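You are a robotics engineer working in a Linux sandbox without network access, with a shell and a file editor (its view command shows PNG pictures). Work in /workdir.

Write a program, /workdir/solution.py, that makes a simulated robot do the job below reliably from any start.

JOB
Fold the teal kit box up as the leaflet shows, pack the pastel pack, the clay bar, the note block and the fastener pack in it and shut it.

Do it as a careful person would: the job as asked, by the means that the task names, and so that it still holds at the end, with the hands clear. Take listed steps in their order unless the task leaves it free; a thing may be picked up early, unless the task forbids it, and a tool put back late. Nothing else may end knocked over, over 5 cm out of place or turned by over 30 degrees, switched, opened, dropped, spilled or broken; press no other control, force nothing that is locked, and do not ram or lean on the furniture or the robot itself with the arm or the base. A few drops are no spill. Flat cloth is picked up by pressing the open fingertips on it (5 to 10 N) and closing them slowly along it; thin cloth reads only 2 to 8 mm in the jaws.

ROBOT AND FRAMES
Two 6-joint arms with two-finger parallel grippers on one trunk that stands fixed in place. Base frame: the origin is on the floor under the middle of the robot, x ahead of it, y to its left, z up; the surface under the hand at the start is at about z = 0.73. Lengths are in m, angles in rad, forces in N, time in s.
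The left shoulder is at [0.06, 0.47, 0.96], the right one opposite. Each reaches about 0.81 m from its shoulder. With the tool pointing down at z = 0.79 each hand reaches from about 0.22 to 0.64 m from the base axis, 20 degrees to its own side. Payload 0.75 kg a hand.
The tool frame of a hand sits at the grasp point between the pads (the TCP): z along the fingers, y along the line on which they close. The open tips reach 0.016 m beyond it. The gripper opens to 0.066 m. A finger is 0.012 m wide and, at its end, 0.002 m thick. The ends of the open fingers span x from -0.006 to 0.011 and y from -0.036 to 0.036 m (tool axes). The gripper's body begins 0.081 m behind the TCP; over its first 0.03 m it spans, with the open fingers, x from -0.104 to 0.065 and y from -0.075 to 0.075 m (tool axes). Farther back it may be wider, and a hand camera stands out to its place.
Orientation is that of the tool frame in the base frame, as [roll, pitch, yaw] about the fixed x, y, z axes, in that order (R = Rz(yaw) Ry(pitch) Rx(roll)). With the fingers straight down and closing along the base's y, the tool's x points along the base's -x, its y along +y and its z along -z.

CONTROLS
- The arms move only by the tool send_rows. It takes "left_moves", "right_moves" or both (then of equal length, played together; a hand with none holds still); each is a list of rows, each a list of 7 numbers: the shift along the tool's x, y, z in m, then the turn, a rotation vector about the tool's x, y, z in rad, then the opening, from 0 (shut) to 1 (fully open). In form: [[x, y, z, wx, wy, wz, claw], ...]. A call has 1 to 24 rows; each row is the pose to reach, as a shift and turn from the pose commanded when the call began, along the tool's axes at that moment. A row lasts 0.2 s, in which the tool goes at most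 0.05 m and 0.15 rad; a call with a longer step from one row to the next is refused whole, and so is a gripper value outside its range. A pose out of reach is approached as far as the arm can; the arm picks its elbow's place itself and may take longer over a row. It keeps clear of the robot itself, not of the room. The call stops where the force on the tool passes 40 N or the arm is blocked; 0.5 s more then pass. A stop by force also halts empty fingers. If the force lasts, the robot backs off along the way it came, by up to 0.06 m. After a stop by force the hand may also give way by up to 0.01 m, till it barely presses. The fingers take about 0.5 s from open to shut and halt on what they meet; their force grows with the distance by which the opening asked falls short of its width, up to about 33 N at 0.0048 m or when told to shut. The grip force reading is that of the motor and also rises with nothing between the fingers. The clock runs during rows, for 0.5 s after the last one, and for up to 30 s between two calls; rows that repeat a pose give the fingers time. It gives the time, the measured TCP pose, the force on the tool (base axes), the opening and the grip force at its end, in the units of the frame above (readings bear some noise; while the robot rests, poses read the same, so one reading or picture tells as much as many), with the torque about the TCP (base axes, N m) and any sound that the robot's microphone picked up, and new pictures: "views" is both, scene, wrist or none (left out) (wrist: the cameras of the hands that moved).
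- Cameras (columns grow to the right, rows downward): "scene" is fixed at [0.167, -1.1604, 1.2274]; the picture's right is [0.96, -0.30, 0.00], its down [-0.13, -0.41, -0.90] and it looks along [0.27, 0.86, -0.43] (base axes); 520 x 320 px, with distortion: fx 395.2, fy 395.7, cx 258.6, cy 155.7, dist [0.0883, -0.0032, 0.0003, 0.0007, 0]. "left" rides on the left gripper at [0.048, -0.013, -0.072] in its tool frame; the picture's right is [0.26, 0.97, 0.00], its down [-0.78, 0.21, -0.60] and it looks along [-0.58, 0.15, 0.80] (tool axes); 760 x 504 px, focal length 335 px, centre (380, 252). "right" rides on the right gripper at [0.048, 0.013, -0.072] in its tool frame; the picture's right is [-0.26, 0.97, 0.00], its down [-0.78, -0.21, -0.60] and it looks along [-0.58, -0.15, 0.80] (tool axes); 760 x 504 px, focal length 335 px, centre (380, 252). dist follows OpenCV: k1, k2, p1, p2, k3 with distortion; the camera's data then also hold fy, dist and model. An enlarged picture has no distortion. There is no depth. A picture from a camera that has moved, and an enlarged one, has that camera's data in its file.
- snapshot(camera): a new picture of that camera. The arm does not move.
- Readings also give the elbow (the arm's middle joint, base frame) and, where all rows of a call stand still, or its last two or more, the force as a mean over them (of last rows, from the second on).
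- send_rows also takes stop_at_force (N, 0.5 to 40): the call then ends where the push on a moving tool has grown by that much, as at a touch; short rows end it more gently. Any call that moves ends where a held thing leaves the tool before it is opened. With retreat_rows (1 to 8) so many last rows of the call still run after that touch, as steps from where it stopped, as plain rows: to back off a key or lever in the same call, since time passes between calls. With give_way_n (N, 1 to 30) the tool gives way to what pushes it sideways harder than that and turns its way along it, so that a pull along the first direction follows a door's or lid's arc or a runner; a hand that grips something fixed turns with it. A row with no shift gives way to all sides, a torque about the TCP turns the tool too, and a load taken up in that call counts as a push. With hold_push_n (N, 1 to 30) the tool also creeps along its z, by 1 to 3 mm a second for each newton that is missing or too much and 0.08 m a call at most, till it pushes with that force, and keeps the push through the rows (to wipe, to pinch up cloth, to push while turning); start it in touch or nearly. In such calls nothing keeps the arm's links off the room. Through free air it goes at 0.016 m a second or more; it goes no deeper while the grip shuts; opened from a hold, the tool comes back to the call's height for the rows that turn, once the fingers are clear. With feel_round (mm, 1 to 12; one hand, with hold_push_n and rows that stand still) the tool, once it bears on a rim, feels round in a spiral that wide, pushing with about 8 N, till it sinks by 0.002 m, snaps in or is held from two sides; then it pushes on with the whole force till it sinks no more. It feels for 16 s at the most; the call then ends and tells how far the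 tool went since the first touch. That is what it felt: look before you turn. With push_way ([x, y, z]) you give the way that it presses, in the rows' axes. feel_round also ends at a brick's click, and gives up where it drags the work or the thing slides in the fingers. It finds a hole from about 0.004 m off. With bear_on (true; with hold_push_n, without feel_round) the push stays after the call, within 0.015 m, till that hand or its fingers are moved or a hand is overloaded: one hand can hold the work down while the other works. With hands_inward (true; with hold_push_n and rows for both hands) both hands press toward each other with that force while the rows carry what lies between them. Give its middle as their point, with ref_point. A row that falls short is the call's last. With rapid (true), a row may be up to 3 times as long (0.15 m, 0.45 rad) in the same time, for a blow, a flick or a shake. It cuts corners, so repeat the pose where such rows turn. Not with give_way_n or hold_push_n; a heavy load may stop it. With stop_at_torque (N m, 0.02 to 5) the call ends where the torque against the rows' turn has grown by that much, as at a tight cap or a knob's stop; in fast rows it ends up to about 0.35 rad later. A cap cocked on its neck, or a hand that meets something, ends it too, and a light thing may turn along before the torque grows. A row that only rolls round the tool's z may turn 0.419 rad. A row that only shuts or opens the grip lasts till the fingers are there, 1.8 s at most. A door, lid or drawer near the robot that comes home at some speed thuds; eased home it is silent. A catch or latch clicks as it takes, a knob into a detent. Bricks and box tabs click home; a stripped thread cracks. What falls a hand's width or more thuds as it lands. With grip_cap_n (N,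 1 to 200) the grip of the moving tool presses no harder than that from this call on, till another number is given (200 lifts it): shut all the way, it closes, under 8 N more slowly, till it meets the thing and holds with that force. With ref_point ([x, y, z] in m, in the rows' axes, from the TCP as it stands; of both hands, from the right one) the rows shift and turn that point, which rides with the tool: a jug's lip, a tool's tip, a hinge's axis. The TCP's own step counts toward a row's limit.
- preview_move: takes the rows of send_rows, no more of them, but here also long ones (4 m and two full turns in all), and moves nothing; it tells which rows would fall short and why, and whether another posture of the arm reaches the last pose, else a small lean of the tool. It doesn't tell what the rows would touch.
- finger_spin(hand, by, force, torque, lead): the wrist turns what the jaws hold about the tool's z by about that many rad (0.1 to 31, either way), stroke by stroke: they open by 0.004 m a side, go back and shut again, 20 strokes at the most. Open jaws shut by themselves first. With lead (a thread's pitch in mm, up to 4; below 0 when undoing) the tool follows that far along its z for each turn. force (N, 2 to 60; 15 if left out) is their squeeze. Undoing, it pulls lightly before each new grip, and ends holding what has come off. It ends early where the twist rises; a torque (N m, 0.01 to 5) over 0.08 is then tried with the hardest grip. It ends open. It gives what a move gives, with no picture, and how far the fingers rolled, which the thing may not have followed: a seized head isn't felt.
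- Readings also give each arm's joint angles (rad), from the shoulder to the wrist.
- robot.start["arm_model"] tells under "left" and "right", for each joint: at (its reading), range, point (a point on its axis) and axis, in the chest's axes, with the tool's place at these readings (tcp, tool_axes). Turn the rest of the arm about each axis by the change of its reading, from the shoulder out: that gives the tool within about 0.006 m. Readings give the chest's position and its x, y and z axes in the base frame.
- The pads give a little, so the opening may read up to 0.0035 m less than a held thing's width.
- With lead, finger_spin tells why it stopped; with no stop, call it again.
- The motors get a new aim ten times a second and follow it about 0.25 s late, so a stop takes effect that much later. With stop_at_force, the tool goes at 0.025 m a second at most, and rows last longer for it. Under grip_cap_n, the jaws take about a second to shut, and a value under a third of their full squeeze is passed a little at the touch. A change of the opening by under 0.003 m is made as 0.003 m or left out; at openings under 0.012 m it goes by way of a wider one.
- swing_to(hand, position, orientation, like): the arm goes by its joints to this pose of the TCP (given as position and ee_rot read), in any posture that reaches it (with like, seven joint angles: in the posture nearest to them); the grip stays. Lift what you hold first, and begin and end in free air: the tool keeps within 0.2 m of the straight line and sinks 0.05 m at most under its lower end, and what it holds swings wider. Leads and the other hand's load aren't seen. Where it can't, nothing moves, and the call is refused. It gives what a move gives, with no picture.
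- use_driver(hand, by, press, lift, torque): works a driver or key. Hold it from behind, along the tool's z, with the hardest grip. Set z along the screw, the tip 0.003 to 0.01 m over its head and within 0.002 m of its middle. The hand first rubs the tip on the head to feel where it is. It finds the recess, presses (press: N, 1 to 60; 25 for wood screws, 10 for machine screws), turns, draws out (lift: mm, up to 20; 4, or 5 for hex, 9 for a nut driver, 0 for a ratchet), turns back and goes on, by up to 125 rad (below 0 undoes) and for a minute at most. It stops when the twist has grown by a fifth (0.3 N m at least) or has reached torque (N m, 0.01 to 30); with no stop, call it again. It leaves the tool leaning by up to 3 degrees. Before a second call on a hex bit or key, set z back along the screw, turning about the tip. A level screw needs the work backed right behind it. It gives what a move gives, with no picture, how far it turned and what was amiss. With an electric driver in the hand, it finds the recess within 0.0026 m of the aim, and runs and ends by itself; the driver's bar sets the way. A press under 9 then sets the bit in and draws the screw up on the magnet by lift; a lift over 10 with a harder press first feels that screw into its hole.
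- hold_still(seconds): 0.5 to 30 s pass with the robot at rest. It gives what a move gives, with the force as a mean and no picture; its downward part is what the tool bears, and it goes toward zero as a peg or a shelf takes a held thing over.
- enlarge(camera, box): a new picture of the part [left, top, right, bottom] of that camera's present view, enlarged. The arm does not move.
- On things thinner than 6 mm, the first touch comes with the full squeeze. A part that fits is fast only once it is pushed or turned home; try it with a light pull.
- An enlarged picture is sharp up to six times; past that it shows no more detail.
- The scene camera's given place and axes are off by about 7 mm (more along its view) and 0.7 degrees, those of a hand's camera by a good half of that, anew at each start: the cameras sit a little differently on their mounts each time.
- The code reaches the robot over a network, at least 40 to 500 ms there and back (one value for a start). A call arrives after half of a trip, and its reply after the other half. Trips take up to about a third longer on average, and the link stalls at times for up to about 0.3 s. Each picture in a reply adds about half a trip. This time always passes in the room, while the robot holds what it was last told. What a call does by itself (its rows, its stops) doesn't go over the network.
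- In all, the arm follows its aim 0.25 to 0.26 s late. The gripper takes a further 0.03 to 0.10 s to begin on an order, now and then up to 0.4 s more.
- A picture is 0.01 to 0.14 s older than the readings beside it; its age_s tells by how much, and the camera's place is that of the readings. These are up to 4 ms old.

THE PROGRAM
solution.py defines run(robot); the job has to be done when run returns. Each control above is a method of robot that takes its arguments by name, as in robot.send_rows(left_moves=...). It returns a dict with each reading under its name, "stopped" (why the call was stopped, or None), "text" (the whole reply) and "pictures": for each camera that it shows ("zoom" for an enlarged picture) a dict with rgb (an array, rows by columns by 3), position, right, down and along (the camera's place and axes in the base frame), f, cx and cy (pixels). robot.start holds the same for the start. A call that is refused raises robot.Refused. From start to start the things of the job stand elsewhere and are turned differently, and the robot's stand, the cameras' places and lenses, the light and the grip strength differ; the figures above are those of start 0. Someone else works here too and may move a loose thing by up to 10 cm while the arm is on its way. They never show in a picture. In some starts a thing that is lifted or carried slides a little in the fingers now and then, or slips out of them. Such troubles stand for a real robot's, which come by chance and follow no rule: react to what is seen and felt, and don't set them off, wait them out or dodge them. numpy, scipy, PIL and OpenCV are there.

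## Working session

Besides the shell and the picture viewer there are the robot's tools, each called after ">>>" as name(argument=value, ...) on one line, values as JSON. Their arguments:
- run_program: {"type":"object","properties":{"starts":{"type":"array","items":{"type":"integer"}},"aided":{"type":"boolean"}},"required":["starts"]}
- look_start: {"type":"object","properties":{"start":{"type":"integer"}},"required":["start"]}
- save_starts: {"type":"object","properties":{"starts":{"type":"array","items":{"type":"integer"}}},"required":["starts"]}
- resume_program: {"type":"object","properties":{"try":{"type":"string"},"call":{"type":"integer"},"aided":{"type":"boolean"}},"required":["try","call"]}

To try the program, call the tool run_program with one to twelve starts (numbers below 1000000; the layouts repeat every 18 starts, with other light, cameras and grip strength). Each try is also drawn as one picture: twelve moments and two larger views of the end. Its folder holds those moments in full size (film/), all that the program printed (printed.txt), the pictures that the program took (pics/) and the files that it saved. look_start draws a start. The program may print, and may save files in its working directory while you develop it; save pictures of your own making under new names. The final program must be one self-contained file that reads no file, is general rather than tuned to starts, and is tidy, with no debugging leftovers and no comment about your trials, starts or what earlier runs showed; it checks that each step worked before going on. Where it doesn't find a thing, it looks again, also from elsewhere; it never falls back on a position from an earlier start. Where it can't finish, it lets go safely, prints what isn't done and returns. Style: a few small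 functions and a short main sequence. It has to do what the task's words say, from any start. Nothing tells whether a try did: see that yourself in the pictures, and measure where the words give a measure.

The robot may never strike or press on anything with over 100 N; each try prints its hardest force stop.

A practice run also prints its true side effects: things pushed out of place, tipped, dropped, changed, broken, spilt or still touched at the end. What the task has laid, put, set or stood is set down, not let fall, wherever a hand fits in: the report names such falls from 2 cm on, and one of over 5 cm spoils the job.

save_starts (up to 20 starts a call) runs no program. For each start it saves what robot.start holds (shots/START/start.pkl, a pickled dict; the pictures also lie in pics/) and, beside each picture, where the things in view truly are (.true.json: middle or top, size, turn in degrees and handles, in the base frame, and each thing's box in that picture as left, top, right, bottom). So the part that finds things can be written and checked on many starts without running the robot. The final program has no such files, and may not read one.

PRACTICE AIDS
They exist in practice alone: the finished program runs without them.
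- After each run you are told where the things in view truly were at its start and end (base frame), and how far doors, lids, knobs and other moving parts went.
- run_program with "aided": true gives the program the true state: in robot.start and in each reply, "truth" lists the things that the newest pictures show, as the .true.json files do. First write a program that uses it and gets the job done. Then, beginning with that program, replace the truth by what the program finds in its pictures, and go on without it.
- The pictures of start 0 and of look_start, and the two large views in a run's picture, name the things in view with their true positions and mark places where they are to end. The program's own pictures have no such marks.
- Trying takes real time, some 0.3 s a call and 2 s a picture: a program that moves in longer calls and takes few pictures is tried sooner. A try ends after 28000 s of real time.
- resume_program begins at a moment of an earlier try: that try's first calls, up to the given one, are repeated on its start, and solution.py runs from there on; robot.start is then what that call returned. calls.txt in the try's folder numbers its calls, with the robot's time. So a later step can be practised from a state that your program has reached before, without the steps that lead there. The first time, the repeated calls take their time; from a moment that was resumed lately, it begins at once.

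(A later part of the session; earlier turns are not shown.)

>>> run_program(starts=[108,109,110,111,112,113,117,118,119,121,123,125])

```text
start 108: the program ran to its end; ended at 1602 s after 960 calls; force stops 0; side effects: none; picture: runs/081_start108/film.png
truly, at the start (base frame, m): teal kit box middle [0.286, -0.163, 0.731], turned -79.0 degrees; pastel pack middle [0.393, 0.124, 0.747], turned -90.0 degrees; teal kit box inside top [0.288, -0.163, 0.733], turned -79.0 degrees; clay bar middle [0.303, 0.124, 0.748], turned -90.0 degrees; note block middle [0.394, 0.021, 0.747], turned -90.0 degrees; fastener pack middle [0.304, 0.021, 0.748], turned -90.0 degrees; school goods board middle [0.349, 0.079, 0.734], turned -90.0 degrees; teal kit box back wall middle [0.373, -0.147, 0.731], turned to -0.0 degrees (shut 90.0, open 0.0); teal kit box left back ear middle [0.353, -0.046, 0.731], turned to 0.0 degrees (shut 90.0, open 0.0); teal kit box left side middle [0.267, -0.062, 0.731], turned to 0.0 degrees (shut 90.0, open 0.0); teal kit box left lid wing middle [0.44, -0.039, 0.731], turned to 0.0 degrees (shut 90.0, open 0.0); teal kit box right side middle [0.306, -0.265, 0.731], turned to 0.0 degrees (shut 90.0, open 0.0); teal kit box right back ear middle [0.392, -0.248, 0.731], turned to 0.0 degrees (shut 90.0, open 0.0); teal kit box front wall middle [0.2, -0.18, 0.731], turned to -0.0 degrees (shut 90.0, open 0.0); teal kit box lid middle [0.455, -0.131, 0.731], turned to -0.0 degrees (shut 90.0, open 0.0); teal kit box right lid wing middle [0.475, -0.222, 0.731], turned to 0.0 degrees (shut 90.0, open 0.0)
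truly, at the end (base frame, m): teal kit box middle [0.335, -0.111, 0.731], turned -89.0 degrees; pastel pack middle [0.366, -0.083, 0.741], turned -89.0 degrees; teal kit box inside top [0.337, -0.111, 0.733], turned -89.0 degrees; clay bar middle [0.314, -0.084, 0.742], turned -89.0 degrees; note block middle [0.362, -0.156, 0.741], turned -91.0 degrees; fastener pack middle [0.316, -0.152, 0.742], turned -90.0 degrees; teal kit box right side middle [0.336, -0.192, 0.753], turned to 91.1 degrees (shut 90.0, open 0.0); teal kit box right lid wing middle [0.341, -0.187, 0.756], turned to 92.4 degrees (shut 90.0, open 0.0); teal kit box right back ear middle [0.399, -0.166, 0.752], turned to 89.4 degrees (shut 90.0, open 0.0); teal kit box wall top middle [0.271, -0.112, 0.774], turned to 91.5 degrees (shut 90.0, open 0.0); teal kit box lid middle [0.342, -0.111, 0.772], turned to 94.7 degrees (shut 90.0, open 0.0); school goods board middle [0.349, 0.079, 0.734], turned -90.0 degrees; teal kit box lid flap middle [0.28, -0.112, 0.753], turned to 84.8 degrees (shut 90.0, open 0.0); teal kit box inner wall middle [0.275, -0.112, 0.753], turned to 87.6 degrees (shut 90.0, open 0.0); teal kit box front wall middle [0.268, -0.112, 0.753], turned to 89.3 degrees (shut 90.0, open 0.0); kit box leaflet middle [0.545, -0.585, 0.863], turned -86.0 degrees
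truly, parts that move: teal kit box back wall turns from 90 (shut) to 0 (open) degrees: -0 at the start, -1.5 to 90.6 on the way, 87.2 at the end; teal kit box left back ear turns from 90 (shut) to 0 (open) degrees: 0 at the start, -33.3 to 155.7 on the way, 89.3 at the end; teal kit box left side turns from 90 (shut) to 0 (open) degrees: 0 at the start, 0 to 147.8 on the way, 89.6 at the end; teal kit box left lid wing turns from 90 (shut) to 0 (open) degrees: 0 at the start, -0.2 to 154.5 on the way, 90 at the end; teal kit box right side turns from 90 (shut) to 0 (open) degrees: 0 at the start, 0 to 148.4 on the way, 91.1 at the end; teal kit box right back ear turns from 90 (shut) to 0 (open) degrees: 0 at the start, -36.6 to 149.3 on the way, 89.4 at the end; teal kit box front wall turns from 90 (shut) to 0 (open) degrees: -0 at the start, -0.1 to 90.7 on the way, 89.3 at the end; teal kit box lid turns from 90 (shut) to 0 (open) degrees: -0 at the start, -0.6 to 94.7 on the way, 94.7 at the end

start 109: the program ran to its end; ended at 1706 s after 1024 calls; force stops 0; side effects: none; picture: runs/081_start109/film.png
truly, at the start (base frame, m): teal kit box middle [0.364, -0.257, 0.731], turned -78.0 degrees; pastel pack middle [0.427, 0.095, 0.747], turned -85.0 degrees; teal kit box inside top [0.366, -0.256, 0.733], turned -78.0 degrees; clay bar middle [0.338, 0.087, 0.748], turned -85.0 degrees; note block middle [0.437, -0.007, 0.747], turned -85.0 degrees; fastener pack middle [0.347, -0.016, 0.748], turned -85.0 degrees; teal kit box right back ear middle [0.471, -0.339, 0.731], turned to 0.0 degrees (shut 90.0, open 0.0); teal kit box right side middle [0.386, -0.358, 0.731], turned to 0.0 degrees (shut 90.0, open 0.0); teal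 kit box back wall middle [0.451, -0.239, 0.731], turned to -0.0 degrees (shut 90.0, open 0.0); teal kit box right lid wing middle [0.554, -0.312, 0.731], turned to 0.0 degrees (shut 90.0, open 0.0); teal kit box lid middle [0.532, -0.222, 0.731], turned to -0.0 degrees (shut 90.0, open 0.0); school goods board middle [0.387, 0.046, 0.734], turned -85.0 degrees; teal kit box right front ear middle [0.297, -0.376, 0.731], turned to -0.0 degrees (shut 90.0, open 0.0); teal kit box front wall middle [0.278, -0.275, 0.731], turned to -0.0 degrees (shut 90.0, open 0.0); teal kit box wall top middle [0.254, -0.28, 0.731], turned to -0.0 degrees (shut 90.0, open 0.0); teal kit box left back ear middle [0.429, -0.138, 0.731], turned to 0.0 degrees (shut 90.0, open 0.0)
truly, at the end (base frame, m): teal kit box middle [0.329, -0.143, 0.731], turned -90.0 degrees; pastel pack middle [0.363, -0.119, 0.741], turned -90.0 degrees; teal kit box inside top [0.331, -0.143, 0.733], turned -90.0 degrees; clay bar middle [0.31, -0.115, 0.742], turned -90.0 degrees; note block middle [0.355, -0.186, 0.741], turned -92.0 degrees; fastener pack middle [0.308, -0.185, 0.742], turned -90.0 degrees; teal kit box right side middle [0.329, -0.225, 0.753], turned to 90.9 degrees (shut 90.0, open 0.0); teal kit box right lid wing middle [0.334, -0.22, 0.755], turned to 90.8 degrees (shut 90.0, open 0.0); teal kit box wall top middle [0.266, -0.143, 0.775], turned to 87.4 degrees (shut 90.0, open 0.0); teal kit box right back ear middle [0.393, -0.2, 0.752], turned to 89.4 degrees (shut 90.0, open 0.0); teal kit box lid middle [0.336, -0.143, 0.772], turned to 95.4 degrees (shut 90.0, open 0.0); teal kit box inner wall middle [0.27, -0.143, 0.754], turned to 91.6 degrees (shut 90.0, open 0.0);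 teal kit box front wall middle [0.263, -0.143, 0.753], turned to 89.3 degrees (shut 90.0, open 0.0); teal kit box lid flap middle [0.274, -0.143, 0.752], turned to 84.1 degrees (shut 90.0, open 0.0); teal kit box back wall middle [0.397, -0.143, 0.753], turned to 87.3 degrees (shut 90.0, open 0.0); school goods board middle [0.386, 0.049, 0.734], turned -86.0 degrees
truly, parts that move: teal kit box right back ear turns from 90 (shut) to 0 (open) degrees: 0 at the start, -39.7 to 148.6 on the way, 89.4 at the end; teal kit box right side turns from 90 (shut) to 0 (open) degrees: 0 at the start, 0 to 149.2 on the way, 90.9 at the end; teal kit box back wall turns from 90 (shut) to 0 (open) degrees: -0 at the start, -1.7 to 90.6 on the way, 87.3 at the end; teal kit box right lid wing turns from 90 (shut) to 0 (open) degrees: 0 at the start, -1.2 to 153.3 on the way, 90.8 at the end; teal kit box lid turns from 90 (shut) to 0 (open) degrees: -0 at the start, -1 to 95.4 on the way, 95.4 at the end; teal kit box right front ear turns from 90 (shut) to 0 (open) degrees: -0 at the start, -39.8 to 148.1 on the way, 89.5 at the end; teal kit box front wall turns from 90 (shut) to 0 (open) degrees: -0 at the start, -0.1 to 90.8 on the way, 89.3 at the end; teal kit box wall top turns from 90 (shut) to 0 (open) degrees: -0 at the start, -0 to 92.7 on the way, 87.4 at the end

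start 110: the program ran to its end; ended at 2059 s after 1074 calls; force stops 1, the hardest at 44 N; side effects: none; picture: runs/081_start110/film.png
truly, at the start (base frame, m): teal kit box middle [0.412, -0.139, 0.731], turned -105.0 degrees; pastel pack middle [0.473, 0.178, 0.747], turned -97.0 degrees; teal kit box inside top [0.414, -0.139, 0.733], turned -105.0 degrees; clay bar middle [0.384, 0.188, 0.748], turned -97.0 degrees; note block middle [0.461, 0.075, 0.747], turned -97.0 degrees; fastener pack middle [0.371, 0.086, 0.748], turned -97.0 degrees; school goods board middle [0.423, 0.138, 0.734], turned -97.0 degrees; teal kit box right side middle [0.385, -0.238, 0.731], turned to 0.0 degrees (shut 90.0, open 0.0); teal kit box back wall middle [0.497, -0.161, 0.731], turned to -0.0 degrees (shut 90.0, open 0.0); teal kit box right back ear middle [0.47, -0.261, 0.731], turned to 0.0 degrees (shut 90.0, open 0.0); teal kit box front wall middle [0.327, -0.116, 0.731], turned to -0.0 degrees (shut 90.0, open 0.0); teal kit box right front ear middle [0.298, -0.215, 0.731], turned to -0.0 degrees (shut 90.0, open 0.0); teal kit box wall top middle [0.303, -0.109, 0.731], turned to -0.0 degrees (shut 90.0, open 0.0); teal kit box inner wall middle [0.279, -0.103, 0.731], turned to 0.0 degrees (shut 90.0, open 0.0); teal kit box left side middle [0.438, -0.039, 0.731], turned to 0.0 degrees (shut 90.0, open 0.0); teal kit box left back ear middle [0.523, -0.062, 0.731], turned to 0.0 degrees (shut 90.0, open 0.0)
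truly, at the end (base frame, m): teal kit box middle [0.321, -0.106, 0.731], turned -92.0 degrees; pastel pack middle [0.354, -0.08, 0.741], turned -91.0 degrees; teal kit box inside top [0.323, -0.106, 0.733], turned -92.0 degrees; clay bar middle [0.3, -0.077, 0.742], turned -94.0 degrees; note block middle [0.347, -0.151, 0.741], turned -93.0 degrees; fastener pack middle [0.294, -0.146, 0.742], turned -93.0 degrees; teal kit box right lid wing middle [0.322, -0.183, 0.758], turned to 92.4 degrees (shut 90.0, open 0.0); teal kit box right side middle [0.318, -0.188, 0.753], turned to 89.9 degrees (shut 90.0, open 0.0); school goods board middle [0.423, 0.138, 0.734], turned -97.0 degrees; teal kit box right back ear middle [0.382, -0.166, 0.753], turned to 89.3 degrees (shut 90.0, open 0.0); teal kit box lid middle [0.328, -0.107, 0.774], turned to 93.3 degrees (shut 90.0, open 0.0); teal kit box wall top middle [0.257, -0.104, 0.775], turned to 86.0 degrees (shut 90.0, open 0.0); teal kit box lid flap middle [0.266, -0.104, 0.756], turned to 86.2 degrees (shut 90.0, open 0.0); teal kit box inner wall middle [0.261, -0.104, 0.754], turned to 93.0 degrees (shut 90.0, open 0.0); teal kit box front wall middle [0.254, -0.104, 0.753], turned to 89.3 degrees (shut 90.0, open 0.0); teal kit box back wall middle [0.388, -0.109, 0.753], turned to 87.1 degrees (shut 90.0, open 0.0)
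truly, parts that move: teal kit box right side turns from 90 (shut) to 0 (open) degrees: 0 at the start, -0.1 to 148.5 on the way, 89.9 at the end; teal kit box back wall turns from 90 (shut) to 0 (open) degrees: -0 at the start, -1.6 to 90.6 on the way, 87.1 at the end; teal kit box right back ear turns from 90 (shut) to 0 (open) degrees: 0 at the start, -36.7 to 148.9 on the way, 89.3 at the end; teal kit box front wall turns from 90 (shut) to 0 (open) degrees: -0 at the start, -0.4 to 90.7 on the way, 89.3 at the end; teal kit box right front ear turns from 90 (shut) to 0 (open) degrees: -0 at the start, -36.8 to 148.6 on the way, 89.5 at the end; teal kit box wall top turns from 90 (shut) to 0 (open) degrees: -0 at the start, -0 to 93.7 on the way, 86 at the end; teal kit box inner wall turns from 90 (shut) to 0 (open) degrees: 0 at the start, 0 to 111.6 on the way, 93 at the end; teal kit box left side turns from 90 (shut) to 0 (open) degrees: 0 at the start, 0 to 146.6 on the way, 89.2 at the end

start 111: the program ran to its end; ended at 1636 s after 860 calls; force stops 0; side effects: none; picture: runs/081_start111/film.png
truly, at the start (base frame, m): teal kit box middle [0.324, -0.123, 0.731], turned -85.0 degrees; pastel pack middle [0.394, 0.191, 0.747], turned -97.0 degrees; teal kit box inside top [0.326, -0.123, 0.733], turned -85.0 degrees; clay bar middle [0.305, 0.203, 0.748], turned -97.0 degrees; note block middle [0.381, 0.089, 0.747], turned -97.0 degrees; fastener pack middle [0.292, 0.101, 0.748], turned -97.0 degrees; school goods board middle [0.344, 0.152, 0.734], turned -97.0 degrees; teal kit box back wall middle [0.412, -0.115, 0.731], turned to -0.0 degrees (shut 90.0, open 0.0); teal kit box left side middle [0.314, -0.021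, 0.731], turned to 0.0 degrees (shut 90.0, open 0.0); teal kit box front wall middle [0.236, -0.132, 0.731], turned to -0.0 degrees (shut 90.0, open 0.0); teal kit box left back ear middle [0.402, -0.013, 0.731], turned to 0.0 degrees (shut 90.0, open 0.0); teal kit box right side middle [0.334, -0.226, 0.731], turned to 0.0 degrees (shut 90.0, open 0.0); teal kit box wall top middle [0.212, -0.134, 0.731], turned to -0.0 degrees (shut 90.0, open 0.0); teal kit box left front ear middle [0.224, -0.03, 0.731], turned to -0.0 degrees (shut 90.0, open 0.0); teal kit box right back ear middle [0.421, -0.217, 0.731], turned to 0.0 degrees (shut 90.0, open 0.0); teal kit box inner wall middle [0.187, -0.137, 0.731], turned to 0.0 degrees (shut 90.0, open 0.0)
truly, at the end (base frame, m): teal kit box middle [0.325, -0.103, 0.731], turned -94.0 degrees; pastel pack middle [0.357, -0.079, 0.741], turned -95.0 degrees; teal kit box inside top [0.326, -0.103, 0.733], turned -94.0 degrees; clay bar middle [0.304, -0.071, 0.742], turned -95.0 degrees; note block middle [0.352, -0.15, 0.741], turned -94.0 degrees; fastener pack middle [0.301, -0.143, 0.742], turned -94.0 degrees; school goods board middle [0.344, 0.152, 0.734], turned -97.0 degrees; kit box leaflet middle [0.506, -0.511, 0.863], turned -100.0 degrees; teal kit box right lid wing middle [0.324, -0.18, 0.757], turned to 91.3 degrees (shut 90.0, open 0.0); teal kit box right side middle [0.319, -0.183, 0.753], turned to 91.5 degrees (shut 90.0, open 0.0); teal kit box right back ear middle [0.384, -0.164, 0.752], turned to 89.4 degrees (shut 90.0, open 0.0); teal kit box lid middle [0.332, -0.103, 0.773], turned to 94.1 degrees (shut 90.0, open 0.0); teal kit box wall top middle [0.261, -0.098, 0.775], turned to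 86.6 degrees (shut 90.0, open 0.0); teal kit box lid flap middle [0.269, -0.099, 0.754], turned to 85.4 degrees (shut 90.0, open 0.0); teal kit box inner wall middle [0.265, -0.098, 0.754], turned to 92.5 degrees (shut 90.0, open 0.0); teal kit box front wall middle [0.258, -0.098, 0.753], turned to 89.3 degrees (shut 90.0, open 0.0)
truly, parts that move: teal kit box back wall turns from 90 (shut) to 0 (open) degrees: -0 at the start, -1.2 to 90.6 on the way, 87.2 at the end; teal kit box left side turns from 90 (shut) to 0 (open) degrees: 0 at the start, 0 to 149.3 on the way, 89.8 at the end; teal kit box front wall turns from 90 (shut) to 0 (open) degrees: -0 at the start, -0.1 to 90.7 on the way, 89.3 at the end; teal kit box left back ear turns from 90 (shut) to 0 (open) degrees: 0 at the start, -39.9 to 161.3 on the way, 90.3 at the end; teal kit box right side turns from 90 (shut) to 0 (open) degrees: 0 at the start, 0 to 151.5 on the way, 91.5 at the end; teal kit box wall top turns from 90 (shut) to 0 (open) degrees: -0 at the start, -0 to 88.1 on the way, 86.6 at the end; teal kit box left front ear turns from 90 (shut) to 0 (open) degrees: -0 at the start, -40 to 148.7 on the way, 89.6 at the end; teal kit box right back ear turns from 90 (shut) to 0 (open) degrees: 0 at the start, -48.4 to 149.1 on the way, 89.4 at the end

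start 112: the program ran to its end; ended at 1830 s after 915 calls; force stops 0; side effects: none; picture: runs/081_start112/film.png
truly, at the start (base frame, m): teal kit box middle [0.377, -0.14, 0.731], turned -104.0 degrees; pastel pack middle [0.462, 0.193, 0.747], turned -80.0 degrees; teal kit box inside top [0.378, -0.141, 0.733], turned -104.0 degrees; clay bar middle [0.373, 0.178, 0.748], turned -80.0 degrees; note block middle [0.479, 0.092, 0.747], turned -80.0 degrees; fastener pack middle [0.39, 0.077, 0.748], turned -80.0 degrees; school goods board middle [0.425, 0.142, 0.734], turned -80.0 degrees; teal kit box front wall middle [0.291, -0.119, 0.731], turned to -0.0 degrees (shut 90.0, open 0.0); teal kit box wall top middle [0.267, -0.113, 0.731], turned to -0.0 degrees (shut 90.0, open 0.0); teal kit box left front ear middle [0.314, -0.019, 0.731], turned to -0.0 degrees (shut 90.0, open 0.0); teal kit box left side middle [0.401, -0.04, 0.731], turned to 0.0 degrees (shut 90.0, open 0.0); teal kit box inner wall middle [0.243, -0.107, 0.731], turned to -0.0 degrees (shut 90.0, open 0.0); teal kit box right front ear middle [0.264, -0.219, 0.731], turned to -0.0 degrees (shut 90.0, open 0.0); teal kit box back wall middle [0.462, -0.161, 0.731], turned to -0.0 degrees (shut 90.0, open 0.0); teal kit box right side middle [0.352, -0.24, 0.731], turned to 0.0 degrees (shut 90.0, open 0.0); teal kit box left back ear middle [0.486, -0.061, 0.731], turned to 0.0 degrees (shut 90.0, open 0.0)
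truly, at the end (base frame, m): teal kit box middle [0.322, -0.11, 0.731], turned -88.0 degrees; pastel pack middle [0.354, -0.08, 0.741], turned -88.0 degrees; teal kit box inside top [0.323, -0.109, 0.733], turned -88.0 degrees; clay bar middle [0.299, -0.081, 0.742], turned -89.0 degrees; note block middle [0.354, -0.155, 0.741], turned -91.0 degrees; fastener pack middle [0.304, -0.153, 0.742], turned -88.0 degrees; teal kit box right lid wing middle [0.329, -0.186, 0.758], turned to 92.1 degrees (shut 90.0, open 0.0); teal kit box right side middle [0.325, -0.191, 0.753], turned to 89.7 degrees (shut 90.0, open 0.0); school goods board middle [0.425, 0.142, 0.734], turned -80.0 degrees; teal kit box right back ear middle [0.387, -0.164, 0.753], turned to 89.3 degrees (shut 90.0, open 0.0); teal kit box wall top middle [0.258, -0.112, 0.775], turned to 82.5 degrees (shut 90.0, open 0.0); teal kit box lid middle [0.329, -0.109, 0.774], turned to 93.7 degrees (shut 90.0, open 0.0); teal kit box lid flap middle [0.266, -0.111, 0.756], turned to 85.8 degrees (shut 90.0, open 0.0); teal kit box inner wall middle [0.262, -0.112, 0.754], turned to 96.5 degrees (shut 90.0, open 0.0); teal kit box front wall middle [0.255, -0.112, 0.753], turned to 89.4 degrees (shut 90.0, open 0.0); teal kit box back wall middle [0.389, -0.107, 0.753], turned to 87.1 degrees (shut 90.0, open 0.0)
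truly, parts that move: teal kit box front wall turns from 90 (shut) to 0 (open) degrees: -0 at the start, -0 to 90.7 on the way, 89.4 at the end; teal kit box wall top turns from 90 (shut) to 0 (open) degrees: -0 at the start, -0 to 93 on the way, 82.5 at the end; teal kit box left front ear turns from 90 (shut) to 0 (open) degrees: -0 at the start, -47.3 to 148.1 on the way, 89.5 at the end; teal kit box left side turns from 90 (shut) to 0 (open) degrees: 0 at the start, 0 to 151.2 on the way, 89.4 at the end; teal kit box inner wall turns from 90 (shut) to 0 (open) degrees: -0 at the start, -0 to 110.3 on the way, 96.5 at the end; teal kit box right front ear turns from 90 (shut) to 0 (open) degrees: -0 at the start, -23.3 to 148.2 on the way, 89.5 at the end; teal kit box back wall turns from 90 (shut) to 0 (open) degrees: -0 at the start, -3.9 to 90.6 on the way, 87.1 at the end; teal kit box right side turns from 90 (shut) to 0 (open) degrees: 0 at the start, 0 to 144.3 on the way, 89.7 at the end

start 113: the program ran to its end; ended at 1615 s after 895 calls; force stops 0; side effects: none; picture: runs/081_start113/film.png
truly, at the start (base frame, m): teal kit box middle [0.37, -0.206, 0.731], turned -65.0 degrees; pastel pack middle [0.467, 0.152, 0.747], turned -90.0 degrees; teal kit box inside top [0.372, -0.205, 0.733], turned -65.0 degrees; clay bar middle [0.377, 0.152, 0.748], turned -90.0 degrees; note block middle [0.468, 0.049, 0.747], turned -90.0 degrees; fastener pack middle [0.378, 0.049, 0.748], turned -90.0 degrees; teal kit box right side middle [0.414, -0.299, 0.731], turned to 0.0 degrees (shut 90.0, open 0.0); teal kit box front wall middle [0.29, -0.244, 0.731], turned to -0.0 degrees (shut 90.0, open 0.0); teal kit box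 right front ear middle [0.333, -0.338, 0.731], turned to -0.0 degrees (shut 90.0, open 0.0); teal kit box wall top middle [0.268, -0.254, 0.731], turned to -0.0 degrees (shut 90.0, open 0.0); teal kit box back wall middle [0.45, -0.168, 0.731], turned to -0.0 degrees (shut 90.0, open 0.0); teal kit box right back ear middle [0.493, -0.262, 0.731], turned to 0.0 degrees (shut 90.0, open 0.0); teal kit box inner wall middle [0.246, -0.265, 0.731], turned to -0.0 degrees (shut 90.0, open 0.0); teal kit box left side middle [0.326, -0.113, 0.731], turned to 0.0 degrees (shut 90.0, open 0.0); teal kit box left front ear middle [0.245, -0.152, 0.731], turned to -0.0 degrees (shut 90.0, open 0.0); teal kit box left back ear middle [0.406, -0.076, 0.731], turned to 0.0 degrees (shut 90.0, open 0.0)
truly, at the end (base frame, m): teal kit box middle [0.33, -0.106, 0.731], turned -91.0 degrees; pastel pack middle [0.361, -0.08, 0.741], turned -91.0 degrees; teal kit box inside top [0.332, -0.106, 0.733], turned -91.0 degrees; clay bar middle [0.308, -0.074, 0.742], turned -91.0 degrees; note block middle [0.36, -0.152, 0.741], turned -91.0 degrees; fastener pack middle [0.31, -0.147, 0.742], turned -90.0 degrees; teal kit box right lid wing middle [0.332, -0.182, 0.759], turned to 92.6 degrees (shut 90.0, open 0.0); teal kit box right side middle [0.328, -0.187, 0.753], turned to 91.5 degrees (shut 90.0, open 0.0); school goods board middle [0.423, 0.108, 0.734], turned -90.0 degrees; teal kit box right back ear middle [0.392, -0.164, 0.752], turned to 89.4 degrees (shut 90.0, open 0.0); teal kit box lid middle [0.337, -0.106, 0.775], turned to 92.3 degrees (shut 90.0, open 0.0); teal kit box wall top middle [0.266, -0.104, 0.775], turned to 88.4 degrees (shut 90.0, open 0.0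); teal kit box lid flap middle [0.275, -0.105, 0.759], turned to 87.0 degrees (shut 90.0, open 0.0); teal kit box inner wall middle [0.27, -0.104, 0.754], turned to 90.7 degrees (shut 90.0, open 0.0); teal kit box front wall middle [0.263, -0.104, 0.753], turned to 89.3 degrees (shut 90.0, open 0.0); teal kit box back wall middle [0.398, -0.108, 0.753], turned to 87.0 degrees (shut 90.0, open 0.0)
truly, parts that move: teal kit box right side turns from 90 (shut) to 0 (open) degrees: 0 at the start, 0 to 150.5 on the way, 91.5 at the end; teal kit box front wall turns from 90 (shut) to 0 (open) degrees: -0 at the start, -0.1 to 90.6 on the way, 89.3 at the end; teal kit box right front ear turns from 90 (shut) to 0 (open) degrees: -0 at the start, -46.4 to 148.4 on the way, 89.6 at the end; teal kit box wall top turns from 90 (shut) to 0 (open) degrees: -0 at the start, -0 to 98 on the way, 88.4 at the end; teal kit box back wall turns from 90 (shut) to 0 (open) degrees: -0 at the start, -1.8 to 90.6 on the way, 87 at the end; teal kit box right back ear turns from 90 (shut) to 0 (open) degrees: 0 at the start, -46.3 to 149.5 on the way, 89.4 at the end; teal kit box inner wall turns from 90 (shut) to 0 (open) degrees: -0 at the start, -0 to 110.9 on the way, 90.7 at the end; teal kit box left side turns from 90 (shut) to 0 (open) degrees: 0 at the start, 0 to 153.8 on the way, 90.8 at the end

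start 117: the program ran to its end; ended at 1702 s after 1012 calls; force stops 0; side effects: none; picture: runs/081_start117/film.png
truly, at the start (base frame, m): teal kit box middle [0.325, -0.136, 0.731], turned -95.0 degrees; pastel pack middle [0.431, 0.127, 0.747], turned -98.0 degrees; teal kit box inside top [0.327, -0.136, 0.733], turned -95.0 degrees; clay bar middle [0.342, 0.139, 0.748], turned -98.0 degrees; note block middle [0.417, 0.025, 0.747], turned -98.0 degrees; fastener pack middle [0.328, 0.037, 0.748], turned -98.0 degrees; teal kit box right back ear middle [0.404, -0.245, 0.731], turned to 0.0 degrees (shut 90.0, open 0.0); teal kit box right side middle [0.317, -0.239, 0.731], turned to 0.0 degrees (shut 90.0, open 0.0); teal kit box back wall middle [0.413, -0.143, 0.731], turned to -0.0 degrees (shut 90.0, open 0.0); teal kit box right lid wing middle [0.491, -0.243, 0.731], turned to 0.0 degrees (shut 90.0, open 0.0); teal kit box right front ear middle [0.227, -0.231, 0.731], turned to -0.0 degrees (shut 90.0, open 0.0); teal kit box lid middle [0.496, -0.15, 0.731], turned to -0.0 degrees (shut 90.0, open 0.0); teal kit box front wall middle [0.237, -0.129, 0.731], turned to -0.0 degrees (shut 90.0, open 0.0); teal kit box left back ear middle [0.421, -0.04, 0.731], turned to 0.0 degrees (shut 90.0, open 0.0); teal kit box left side middle [0.333, -0.033, 0.731], turned to 0.0 degrees (shut 90.0, open 0.0); school goods board middle [0.38, 0.088, 0.734], turned -98.0 degrees
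truly, at the end (base frame, m): teal kit box middle [0.326, -0.11, 0.731], turned -91.0 degrees; pastel pack middle [0.357, -0.085, 0.741], turned -90.0 degrees; teal kit box inside top [0.328, -0.11, 0.733], turned -91.0 degrees; clay bar middle [0.304, -0.077, 0.742], turned -90.0 degrees; note block middle [0.351, -0.156, 0.741], turned -90.0 degrees; fastener pack middle [0.304, -0.152, 0.742], turned -92.0 degrees; teal kit box right side middle [0.325, -0.191, 0.753], turned to 90.8 degrees (shut 90.0, open 0.0); teal kit box right lid wing middle [0.33, -0.187, 0.756], turned to 91.5 degrees (shut 90.0, open 0.0); kit box leaflet middle [0.533, -0.525, 0.863], turned -109.0 degrees; teal kit box right back ear middle [0.389, -0.168, 0.753], turned to 89.4 degrees (shut 90.0, open 0.0); school goods board middle [0.381, 0.089, 0.734], turned -97.0 degrees; teal kit box wall top middle [0.263, -0.109, 0.775], turned to 85.5 degrees (shut 90.0, open 0.0); teal kit box lid middle [0.333, -0.11, 0.772], turned to 95.1 degrees (shut 90.0, open 0.0); teal kit box inner wall middle [0.266, -0.109, 0.754], turned to 93.5 degrees (shut 90.0, open 0.0); teal kit box lid flap middle [0.271, -0.109, 0.752], turned to 84.4 degrees (shut 90.0, open 0.0); teal kit box front wall middle [0.259, -0.109, 0.753], turned to 89.3 degrees (shut 90.0, open 0.0)
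truly, parts that move: teal kit box right back ear turns from 90 (shut) to 0 (open) degrees: 0 at the start, -18.3 to 148.8 on the way, 89.4 at the end; teal kit box right side turns from 90 (shut) to 0 (open) degrees: 0 at the start, 0 to 142.5 on the way, 90.8 at the end; teal kit box back wall turns from 90 (shut) to 0 (open) degrees: -0 at the start, -3.3 to 90.6 on the way, 87.2 at the end; teal kit box right lid wing turns from 90 (shut) to 0 (open) degrees: 0 at the start, -0.5 to 154.7 on the way, 91.5 at the end; teal kit box right front ear turns from 90 (shut) to 0 (open) degrees: -0 at the start, -18.3 to 148.3 on the way, 89.5 at the end; teal kit box lid turns from 90 (shut) to 0 (open) degrees: -0 at the start, -0.4 to 95.1 on the way, 95.1 at the end; teal kit box front wall turns from 90 (shut) to 0 (open) degrees: -0 at the start, -0.2 to 90.7 on the way, 89.3 at the end; teal kit box left back ear turns from 90 (shut) to 0 (open) degrees: 0 at the start, -49.6 to 152.9 on the way, 89.4 at the end

start 118: the program ran to its end; ended at 1858 s after 918 calls; force stops 0; side effects: none; picture: runs/081_start118/film.png
truly, at the start (base frame, m): teal kit box middle [0.357, -0.181, 0.731], turned -70.0 degrees; pastel pack middle [0.419, 0.13, 0.747], turned -94.0 degrees; teal kit box inside top [0.359, -0.181, 0.733], turned -70.0 degrees; clay bar middle [0.329, 0.137, 0.748], turned -94.0 degrees; note block middle [0.411, 0.028, 0.747], turned -94.0 degrees; fastener pack middle [0.321, 0.034, 0.748], turned -94.0 degrees; teal kit box back wall middle [0.44, -0.151, 0.731], turned to -0.0 degrees (shut 90.0, open 0.0); teal kit box left side middle [0.322, -0.084, 0.731], turned to 0.0 degrees (shut 90.0, open 0.0); school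 goods board middle [0.37, 0.089, 0.734], turned -94.0 degrees; teal kit box right side middle [0.392, -0.278, 0.731], turned to 0.0 degrees (shut 90.0, open 0.0); teal kit box front wall middle [0.274, -0.212, 0.731], turned to -0.0 degrees (shut 90.0, open 0.0); teal kit box left back ear middle [0.404, -0.055, 0.731], turned to 0.0 degrees (shut 90.0, open 0.0); teal kit box right back ear middle [0.475, -0.248, 0.731], turned to 0.0 degrees (shut 90.0, open 0.0); teal kit box wall top middle [0.251, -0.22, 0.731], turned to -0.0 degrees (shut 90.0, open 0.0); teal kit box lid middle [0.518, -0.123, 0.731], turned to -0.0 degrees (shut 90.0, open 0.0); teal kit box left front ear middle [0.237, -0.115, 0.731], turned to -0.0 degrees (shut 90.0, open 0.0)
truly, at the end (base frame, m): teal kit box middle [0.327, -0.102, 0.731], turned -88.0 degrees; pastel pack middle [0.357, -0.074, 0.741], turned -88.0 degrees; teal kit box inside top [0.329, -0.102, 0.733], turned -88.0 degrees; clay bar middle [0.307, -0.071, 0.742], turned -87.0 degrees; note block middle [0.355, -0.145, 0.741], turned -88.0 degrees; fastener pack middle [0.309, -0.147, 0.742], turned -88.0 degrees; teal kit box right side middle [0.33, -0.183, 0.753], turned to 91.0 degrees (shut 90.0, open 0.0); teal kit box right lid wing middle [0.335, -0.178, 0.756], turned to 92.3 degrees (shut 90.0, open 0.0); school goods board middle [0.37, 0.091, 0.734], turned -94.0 degrees; teal kit box right back ear middle [0.393, -0.156, 0.752], turned to 89.4 degrees (shut 90.0, open 0.0); teal kit box wall top middle [0.264, -0.104, 0.774], turned to 91.7 degrees (shut 90.0, open 0.0); kit box leaflet middle [0.547, -0.553, 0.863], turned -92.0 degrees; teal kit box lid middle [0.334, -0.102, 0.772], turned to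 94.7 degrees (shut 90.0, open 0.0); teal kit box lid flap middle [0.272, -0.104, 0.753], turned to 84.8 degrees (shut 90.0, open 0.0); teal kit box inner wall middle [0.268, -0.104, 0.753], turned to 87.3 degrees (shut 90.0, open 0.0); teal kit box front wall middle [0.261, -0.104, 0.753], turned to 89.3 degrees (shut 90.0, open 0.0)
truly, parts that move: teal kit box back wall turns from 90 (shut) to 0 (open) degrees: -0 at the start, -3.9 to 90.6 on the way, 87.3 at the end; teal kit box left side turns from 90 (shut) to 0 (open) degrees: 0 at the start, 0 to 151.4 on the way, 90.5 at the end; teal kit box right side turns from 90 (shut) to 0 (open) degrees: 0 at the start, 0 to 148.5 on the way, 91 at the end; teal kit box front wall turns from 90 (shut) to 0 (open) degrees: -0 at the start, -0.1 to 90.6 on the way, 89.3 at the end; teal kit box left back ear turns from 90 (shut) to 0 (open) degrees: 0 at the start, -48.1 to 165.1 on the way, 90.3 at the end; teal kit box right back ear turns from 90 (shut) to 0 (open) degrees: 0 at the start, -37.1 to 149.5 on the way, 89.4 at the end; teal kit box wall top turns from 90 (shut) to 0 (open) degrees: -0 at the start, -0 to 98.3 on the way, 91.7 at the end; teal kit box lid turns from 90 (shut) to 0 (open) degrees: -0 at the start, -0.2 to 94.7 on the way, 94.7 at the end

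start 119: the program ran to its end; ended at 1647 s after 861 calls; force stops 0; side effects: none; picture: runs/081_start119/film.png
truly, at the start (base frame, m): teal kit box middle [0.328, -0.143, 0.731], turned -92.0 degrees; pastel pack middle [0.387, 0.188, 0.747], turned -91.0 degrees; teal kit box inside top [0.329, -0.143, 0.733], turned -92.0 degrees; clay bar middle [0.297, 0.189, 0.748], turned -91.0 degrees; note block middle [0.386, 0.085, 0.747], turned -91.0 degrees; fastener pack middle [0.296, 0.086, 0.748], turned -91.0 degrees; school goods board middle [0.341, 0.143, 0.734], turned -91.0 degrees; teal kit box back wall middle [0.416, -0.146, 0.731], turned to -0.0 degrees (shut 90.0, open 0.0); teal kit box left back ear middle [0.418, -0.043, 0.731], turned to 0.0 degrees (shut 90.0, open 0.0); teal kit box left side middle [0.33, -0.04, 0.731], turned to 0.0 degrees (shut 90.0, open 0.0); teal kit box lid middle [0.499, -0.148, 0.731], turned to -0.0 degrees (shut 90.0, open 0.0); teal kit box left lid wing middle [0.504, -0.055, 0.731], turned to 0.0 degrees (shut 90.0, open 0.0); teal kit box right back ear middle [0.412, -0.248, 0.731], turned to 0.0 degrees (shut 90.0, open 0.0); teal kit box right side middle [0.325, -0.246, 0.731], turned to 0.0 degrees (shut 90.0, open 0.0); teal kit box right lid wing middle [0.499, -0.241, 0.731], turned to 0.0 degrees (shut 90.0, open 0.0); teal kit box front wall middle [0.239, -0.141, 0.731], turned to -0.0 degrees (shut 90.0, open 0.0)
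truly, at the end (base frame, m): teal kit box middle [0.328, -0.102, 0.731], turned -94.0 degrees; pastel pack middle [0.36, -0.077, 0.741], turned -93.0 degrees; teal kit box inside top [0.329, -0.102, 0.733], turned -94.0 degrees; clay bar middle [0.306, -0.073, 0.742], turned -94.0 degrees; note block middle [0.353, -0.149, 0.741], turned -93.0 degrees; fastener pack middle [0.303, -0.144, 0.742], turned -94.0 degrees; kit box leaflet middle [0.508, -0.503, 0.863], turned -90.0 degrees; school goods board middle [0.341, 0.143, 0.734], turned -91.0 degrees; teal kit box right side middle [0.322, -0.183, 0.753], turned to 91.5 degrees (shut 90.0, open 0.0); teal kit box right lid wing middle [0.327, -0.179, 0.756], turned to 91.2 degrees (shut 90.0, open 0.0); teal kit box right back ear middle [0.387, -0.163, 0.752], turned to 89.5 degrees (shut 90.0, open 0.0); teal kit box lid middle [0.334, -0.102, 0.772], turned to 94.3 degrees (shut 90.0, open 0.0); teal kit box wall top middle [0.264, -0.098, 0.775], turned to 88.7 degrees (shut 90.0, open 0.0); teal kit box inner wall middle [0.268, -0.098, 0.753], turned to 90.3 degrees (shut 90.0, open 0.0); teal kit box lid flap middle [0.272, -0.098, 0.752], turned to 85.4 degrees (shut 90.0, open 0.0); teal kit box front wall middle [0.261, -0.097, 0.753], turned to 89.3 degrees (shut 90.0, open 0.0)
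truly, parts that move: teal kit box back wall turns from 90 (shut) to 0 (open) degrees: -0 at the start, -1.7 to 90.6 on the way, 87.9 at the end; teal kit box left back ear turns from 90 (shut) to 0 (open) degrees: 0 at the start, -27.9 to 155.3 on the way, 89.4 at the end; teal kit box left side turns from 90 (shut) to 0 (open) degrees: 0 at the start, 0 to 146.1 on the way, 89.5 at the end; teal kit box lid turns from 90 (shut) to 0 (open) degrees: -0 at the start, -0.2 to 94.3 on the way, 94.3 at the end; teal kit box left lid wing turns from 90 (shut) to 0 (open) degrees: 0 at the start, -0.9 to 152.4 on the way, 88.1 at the end; teal kit box right back ear turns from 90 (shut) to 0 (open) degrees: 0 at the start, -51.4 to 149.6 on the way, 89.5 at the end; teal kit box right side turns from 90 (shut) to 0 (open) degrees: 0 at the start, 0 to 152.3 on the way, 91.5 at the end; teal kit box right lid wing turns from 90 (shut) to 0 (open) degrees: 0 at the start, -0.9 to 152.7 on the way, 91.2 at the end

start 121: the program ran to its end; ended at 1747 s after 919 calls; force stops 0; side effects: none; picture: runs/081_start121/film.png
truly, at the start (base frame, m): teal kit box middle [0.329, -0.161, 0.731], turned -94.0 degrees; pastel pack middle [0.428, 0.137, 0.747], turned -94.0 degrees; teal kit box inside top [0.331, -0.161, 0.733], turned -94.0 degrees; clay bar middle [0.338, 0.144, 0.748], turned -94.0 degrees; note block middle [0.42, 0.035, 0.747], turned -94.0 degrees; fastener pack middle [0.331, 0.042, 0.748], turned -94.0 degrees; school goods board middle [0.38, 0.096, 0.734], turned -94.0 degrees; teal kit box left side middle [0.337, -0.058, 0.731], turned to 0.0 degrees (shut 90.0, open 0.0); teal kit box front wall middle [0.241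, -0.155, 0.731], turned to -0.0 degrees (shut 90.0, open 0.0); teal kit box back wall middle [0.417, -0.168, 0.731], turned to -0.0 degrees (shut 90.0, open 0.0); teal kit box wall top middle [0.216, -0.153, 0.731], turned to -0.0 degrees (shut 90.0, open 0.0); teal kit box left front ear middle [0.247, -0.052, 0.731], turned to -0.0 degrees (shut 90.0, open 0.0); teal kit box left back ear middle [0.424, -0.065, 0.731], turned to 0.0 degrees (shut 90.0, open 0.0); teal kit box right side middle [0.322, -0.264, 0.731], turned to 0.0 degrees (shut 90.0, open 0.0); teal kit box inner wall middle [0.192, -0.151, 0.731], turned to -0.0 degrees (shut 90.0, open 0.0); teal kit box right front ear middle [0.232, -0.257, 0.731], turned to -0.0 degrees (shut 90.0, open 0.0)
truly, at the end (base frame, m): teal kit box middle [0.325, -0.102, 0.731], turned -94.0 degrees; pastel pack middle [0.356, -0.077, 0.741], turned -94.0 degrees; teal kit box inside top [0.327, -0.102, 0.733], turned -94.0 degrees; clay bar middle [0.306, -0.069, 0.742], turned -94.0 degrees; note block middle [0.349, -0.149, 0.741], turned -94.0 degrees; fastener pack middle [0.302, -0.142, 0.742], turned -94.0 degrees; teal kit box right side middle [0.319, -0.183, 0.753], turned to 90.7 degrees (shut 90.0, open 0.0); teal kit box right lid wing middle [0.324, -0.179, 0.756], turned to 91.6 degrees (shut 90.0, open 0.0); teal kit box right back ear middle [0.384, -0.164, 0.753], turned to 89.4 degrees (shut 90.0, open 0.0); school goods board middle [0.381, 0.096, 0.734], turned -95.0 degrees; teal kit box lid middle [0.332, -0.103, 0.772], turned to 94.9 degrees (shut 90.0, open 0.0); teal kit box wall top middle [0.262, -0.097, 0.775], turned to 90.1 degrees (shut 90.0, open 0.0); teal kit box lid flap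 middle [0.27, -0.098, 0.753], turned to 84.7 degrees (shut 90.0, open 0.0); teal kit box inner wall middle [0.266, -0.098, 0.753], turned to 89.0 degrees (shut 90.0, open 0.0); teal kit box front wall middle [0.259, -0.097, 0.753], turned to 89.3 degrees (shut 90.0, open 0.0); teal kit box back wall middle [0.393, -0.107, 0.753], turned to 87.2 degrees (shut 90.0, open 0.0)
truly, parts that move: teal kit box left side turns from 90 (shut) to 0 (open) degrees: 0 at the start, 0 to 147.4 on the way, 89.5 at the end; teal kit box front wall turns from 90 (shut) to 0 (open) degrees: -0 at the start, -0.1 to 90.7 on the way, 89.3 at the end; teal kit box back wall turns from 90 (shut) to 0 (open) degrees: -0 at the start, -1.4 to 90.6 on the way, 87.2 at the end; teal kit box wall top turns from 90 (shut) to 0 (open) degrees: -0 at the start, -0 to 92.4 on the way, 90.1 at the end; teal kit box left front ear turns from 90 (shut) to 0 (open) degrees: -0 at the start, -31.7 to 149.7 on the way, 89.5 at the end; teal kit box left back ear turns from 90 (shut) to 0 (open) degrees: 0 at the start, -31.7 to 155.6 on the way, 89.3 at the end; teal kit box right side turns from 90 (shut) to 0 (open) degrees: 0 at the start, 0 to 146.4 on the way, 90.7 at the end; teal kit box inner wall turns from 90 (shut) to 0 (open) degrees: -0 at the start, -0 to 112 on the way, 89 at the end

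start 123: the program ran to its end; ended at 1728 s after 937 calls; force stops 0; side effects: none; picture: runs/081_start123/film.png
truly, at the start (base frame, m): teal kit box middle [0.271, -0.201, 0.731], turned -75.0 degrees; pastel pack middle [0.383, 0.142, 0.747], turned -91.0 degrees; teal kit box inside top [0.273, -0.2, 0.733], turned -75.0 degrees; clay bar middle [0.293, 0.143, 0.748], turned -91.0 degrees; note block middle [0.382, 0.039, 0.747], turned -91.0 degrees; fastener pack middle [0.292, 0.041, 0.748], turned -91.0 degrees; teal kit box right lid wing middle [0.463, -0.245, 0.731], turned to 0.0 degrees (shut 90.0, open 0.0); teal kit box right back ear middle [0.382, -0.277, 0.731], turned to 0.0 degrees (shut 90.0, open 0.0); school goods board middle [0.337, 0.098, 0.734], turned -91.0 degrees; teal kit box lid middle [0.436, -0.156, 0.731], turned to -0.0 degrees (shut 90.0, open 0.0); teal kit box back wall middle [0.356, -0.178, 0.731], turned to -0.0 degrees (shut 90.0, open 0.0); teal kit box right side middle [0.298, -0.3, 0.731], turned to 0.0 degrees (shut 90.0, open 0.0); teal kit box lid flap middle [0.512, -0.136, 0.731], turned to 0.0 degrees (shut 90.0, open 0.0); teal kit box left back ear middle [0.329, -0.079, 0.731], turned to 0.0 degrees (shut 90.0, open 0.0); teal kit box left lid wing middle [0.415, -0.066, 0.731], turned to 0.0 degrees (shut 90.0, open 0.0); kit box leaflet middle [0.475, -0.572, 0.863], turned -94.0 degrees
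truly, at the end (base frame, m): teal kit box middle [0.329, -0.105, 0.731], turned -93.0 degrees; pastel pack middle [0.361, -0.082, 0.741], turned -93.0 degrees; teal kit box inside top [0.33, -0.105, 0.733], turned -93.0 degrees; clay bar middle [0.309, -0.074, 0.742], turned -93.0 degrees; note block middle [0.352, -0.15, 0.741], turned -94.0 degrees; fastener pack middle [0.304, -0.149, 0.742], turned -94.0 degrees; teal kit box right lid wing middle [0.329, -0.182, 0.757], turned to 91.3 degrees (shut 90.0, open 0.0); teal kit box right side middle [0.324, -0.186, 0.753], turned to 91.2 degrees (shut 90.0, open 0.0); kit box leaflet middle [0.475, -0.572, 0.863], turned -94.0 degrees; school goods board middle [0.337, 0.098, 0.734], turned -91.0 degrees; teal kit box right back ear middle [0.389, -0.165, 0.752], turned to 89.4 degrees (shut 90.0, open 0.0); teal kit box lid middle [0.336, -0.105, 0.773], turned to 94.4 degrees (shut 90.0, open 0.0); teal kit box wall top middle [0.265, -0.101, 0.774], turned to 91.4 degrees (shut 90.0, open 0.0); teal kit box lid flap middle [0.273, -0.102, 0.754], turned to 85.2 degrees (shut 90.0, open 0.0); teal kit box inner wall middle [0.269, -0.102, 0.753], turned to 87.6 degrees (shut 90.0, open 0.0); teal kit box front wall middle [0.262, -0.101, 0.753], turned to 89.3 degrees (shut 90.0, open 0.0)
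truly, parts that move: teal kit box right lid wing turns from 90 (shut) to 0 (open) degrees: 0 at the start, -1 to 152.8 on the way, 91.3 at the end; teal kit box right back ear turns from 90 (shut) to 0 (open) degrees: 0 at the start, -61.7 to 149 on the way, 89.4 at the end; teal kit box lid turns from 90 (shut) to 0 (open) degrees: -0 at the start, -0.5 to 94.4 on the way, 94.4 at the end; teal kit box back wall turns from 90 (shut) to 0 (open) degrees: -0 at the start, -1.9 to 90.6 on the way, 87.2 at the end; teal kit box right side turns from 90 (shut) to 0 (open) degrees: 0 at the start, 0 to 155.4 on the way, 91.2 at the end; teal kit box lid flap turns from 90 (shut) to 0 (open) degrees: 0 at the start, -27.2 to 123.4 on the way, 85.2 at the end; teal kit box left back ear turns from 90 (shut) to 0 (open) degrees: 0 at the start, -39.1 to 160.3 on the way, 90 at the end; teal kit box left lid wing turns from 90 (shut) to 0 (open) degrees: 0 at the start, -1.4 to 153.8 on the way, 90.6 at the end

start 125: the program ran to its end; ended at 1697 s after 891 calls; force stops 0; side effects: none; picture: runs/081_start125/film.png
truly, at the start (base frame, m): teal kit box middle [0.332, -0.077, 0.731], turned -102.0 degrees; pastel pack middle [0.405, 0.179, 0.747], turned -103.0 degrees; teal kit box inside top [0.334, -0.078, 0.733], turned -102.0 degrees; clay bar middle [0.318, 0.2, 0.748], turned -103.0 degrees; note block middle [0.381, 0.079, 0.747], turned -103.0 degrees; fastener pack middle [0.294, 0.1, 0.748], turned -103.0 degrees; teal kit box front wall middle [0.246, -0.058, 0.731], turned to -0.0 degrees (shut 90.0, open 0.0); teal kit box wall top middle [0.222, -0.053, 0.731], turned to -0.0 degrees (shut 90.0, open 0.0); teal kit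 box inner wall middle [0.198, -0.048, 0.731], turned to 0.0 degrees (shut 90.0, open 0.0); teal kit box left front ear middle [0.266, 0.043, 0.731], turned to -0.0 degrees (shut 90.0, open 0.0); teal kit box right front ear middle [0.222, -0.159, 0.731], turned to -0.0 degrees (shut 90.0, open 0.0); teal kit box left side middle [0.354, 0.024, 0.731], turned to 0.0 degrees (shut 90.0, open 0.0); teal kit box right side middle [0.31, -0.178, 0.731], turned to 0.0 degrees (shut 90.0, open 0.0); school goods board middle [0.351, 0.146, 0.734], turned -103.0 degrees; teal kit box back wall middle [0.419, -0.096, 0.731], turned to -0.0 degrees (shut 90.0, open 0.0); teal kit box left back ear middle [0.44, 0.005, 0.731], turned to 0.0 degrees (shut 90.0, open 0.0)
truly, at the end (base frame, m): teal kit box middle [0.335, -0.103, 0.731], turned -91.0 degrees; pastel pack middle [0.367, -0.079, 0.741], turned -92.0 degrees; teal kit box inside top [0.337, -0.103, 0.733], turned -91.0 degrees; clay bar middle [0.315, -0.072, 0.742], turned -92.0 degrees; note block middle [0.359, -0.146, 0.741], turned -92.0 degrees; fastener pack middle [0.314, -0.144, 0.742], turned -91.0 degrees; kit box leaflet middle [0.498, -0.493, 0.863], turned -79.0 degrees; school goods board middle [0.351, 0.146, 0.734], turned -103.0 degrees; teal kit box right side middle [0.335, -0.184, 0.753], turned to 91.1 degrees (shut 90.0, open 0.0); teal kit box right lid wing middle [0.34, -0.18, 0.756], turned to 91.7 degrees (shut 90.0, open 0.0); teal kit box right back ear middle [0.398, -0.16, 0.752], turned to 89.4 degrees (shut 90.0, open 0.0); teal kit box wall top middle [0.272, -0.102, 0.774], turned to 91.5 degrees (shut 90.0, open 0.0); teal kit box lid middle [0.342, -0.103, 0.772], turned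 to 94.9 degrees (shut 90.0, open 0.0); teal kit box inner wall middle [0.276, -0.102, 0.753], turned to 87.6 degrees (shut 90.0, open 0.0); teal kit box lid flap middle [0.28, -0.102, 0.753], turned to 84.6 degrees (shut 90.0, open 0.0); teal kit box front wall middle [0.269, -0.102, 0.753], turned to 89.3 degrees (shut 90.0, open 0.0)
truly, parts that move: teal kit box front wall turns from 90 (shut) to 0 (open) degrees: -0 at the start, -0.1 to 90.7 on the way, 89.3 at the end; teal kit box wall top turns from 90 (shut) to 0 (open) degrees: -0 at the start, -0 to 98.5 on the way, 91.5 at the end; teal kit box inner wall turns from 90 (shut) to 0 (open) degrees: 0 at the start, 0 to 109.1 on the way, 87.6 at the end; teal kit box left front ear turns from 90 (shut) to 0 (open) degrees: -0 at the start, -41.5 to 148.8 on the way, 89.5 at the end; teal kit box right front ear turns from 90 (shut) to 0 (open) degrees: -0 at the start, -51.7 to 148.9 on the way, 89.6 at the end; teal kit box left side turns from 90 (shut) to 0 (open) degrees: 0 at the start, 0 to 149.7 on the way, 90.1 at the end; teal kit box right side turns from 90 (shut) to 0 (open) degrees: 0 at the start, 0 to 152.4 on the way, 91.1 at the end; teal kit box back wall turns from 90 (shut) to 0 (open) degrees: -0 at the start, -3 to 90.6 on the way, 87.2 at the end
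```

```bash
cd /workdir; cat runs/081_start*/printed.txt | head; python3 - <<'EOF'
import glob,cv2,numpy as np
t=[]
for d in sorted(glob.glob('runs/081_start*')):
    im=cv2.imread(d+'/film.png')[600:1000,:640]; im=cv2.resize(im,(400,250),interpolation=cv2.INTER_AREA)
    cv2.putText(im,d[-3:],(5,20),0,.7,(255,255,255),2); t.append(im)
cv2.imwrite('m.png',np.vstack([np.hstack(t[i:i+4]) for i in (0,4,8)]))
EOF
ls runs/081_start110; grep -n -v -E "send_rows$|snapshot$|swing_to$|hold_still$" runs/081_start110/calls.txt | head -5; awk '{print $4}' runs/081_start110/calls.txt | python3 -c "
import sys
c=[l.strip() for l in sys.stdin]
for i in range(2,len(c)-3):
    if c[i]=='swing_to' and c[i+1]=='swing_to' and 'snapshot' not in c[i+2:i+9]: print('realign without look at',i)
print('holds at',[i for i,x in enumerate(c) if x=='hold_still'])"
```

```text
calls.txt
film
film.png
pics
printed.txt
solution.py
realign without look at 834
holds at [119, 193, 241, 271, 301, 349, 614, 647, 672, 702, 733, 768, 1058]
```

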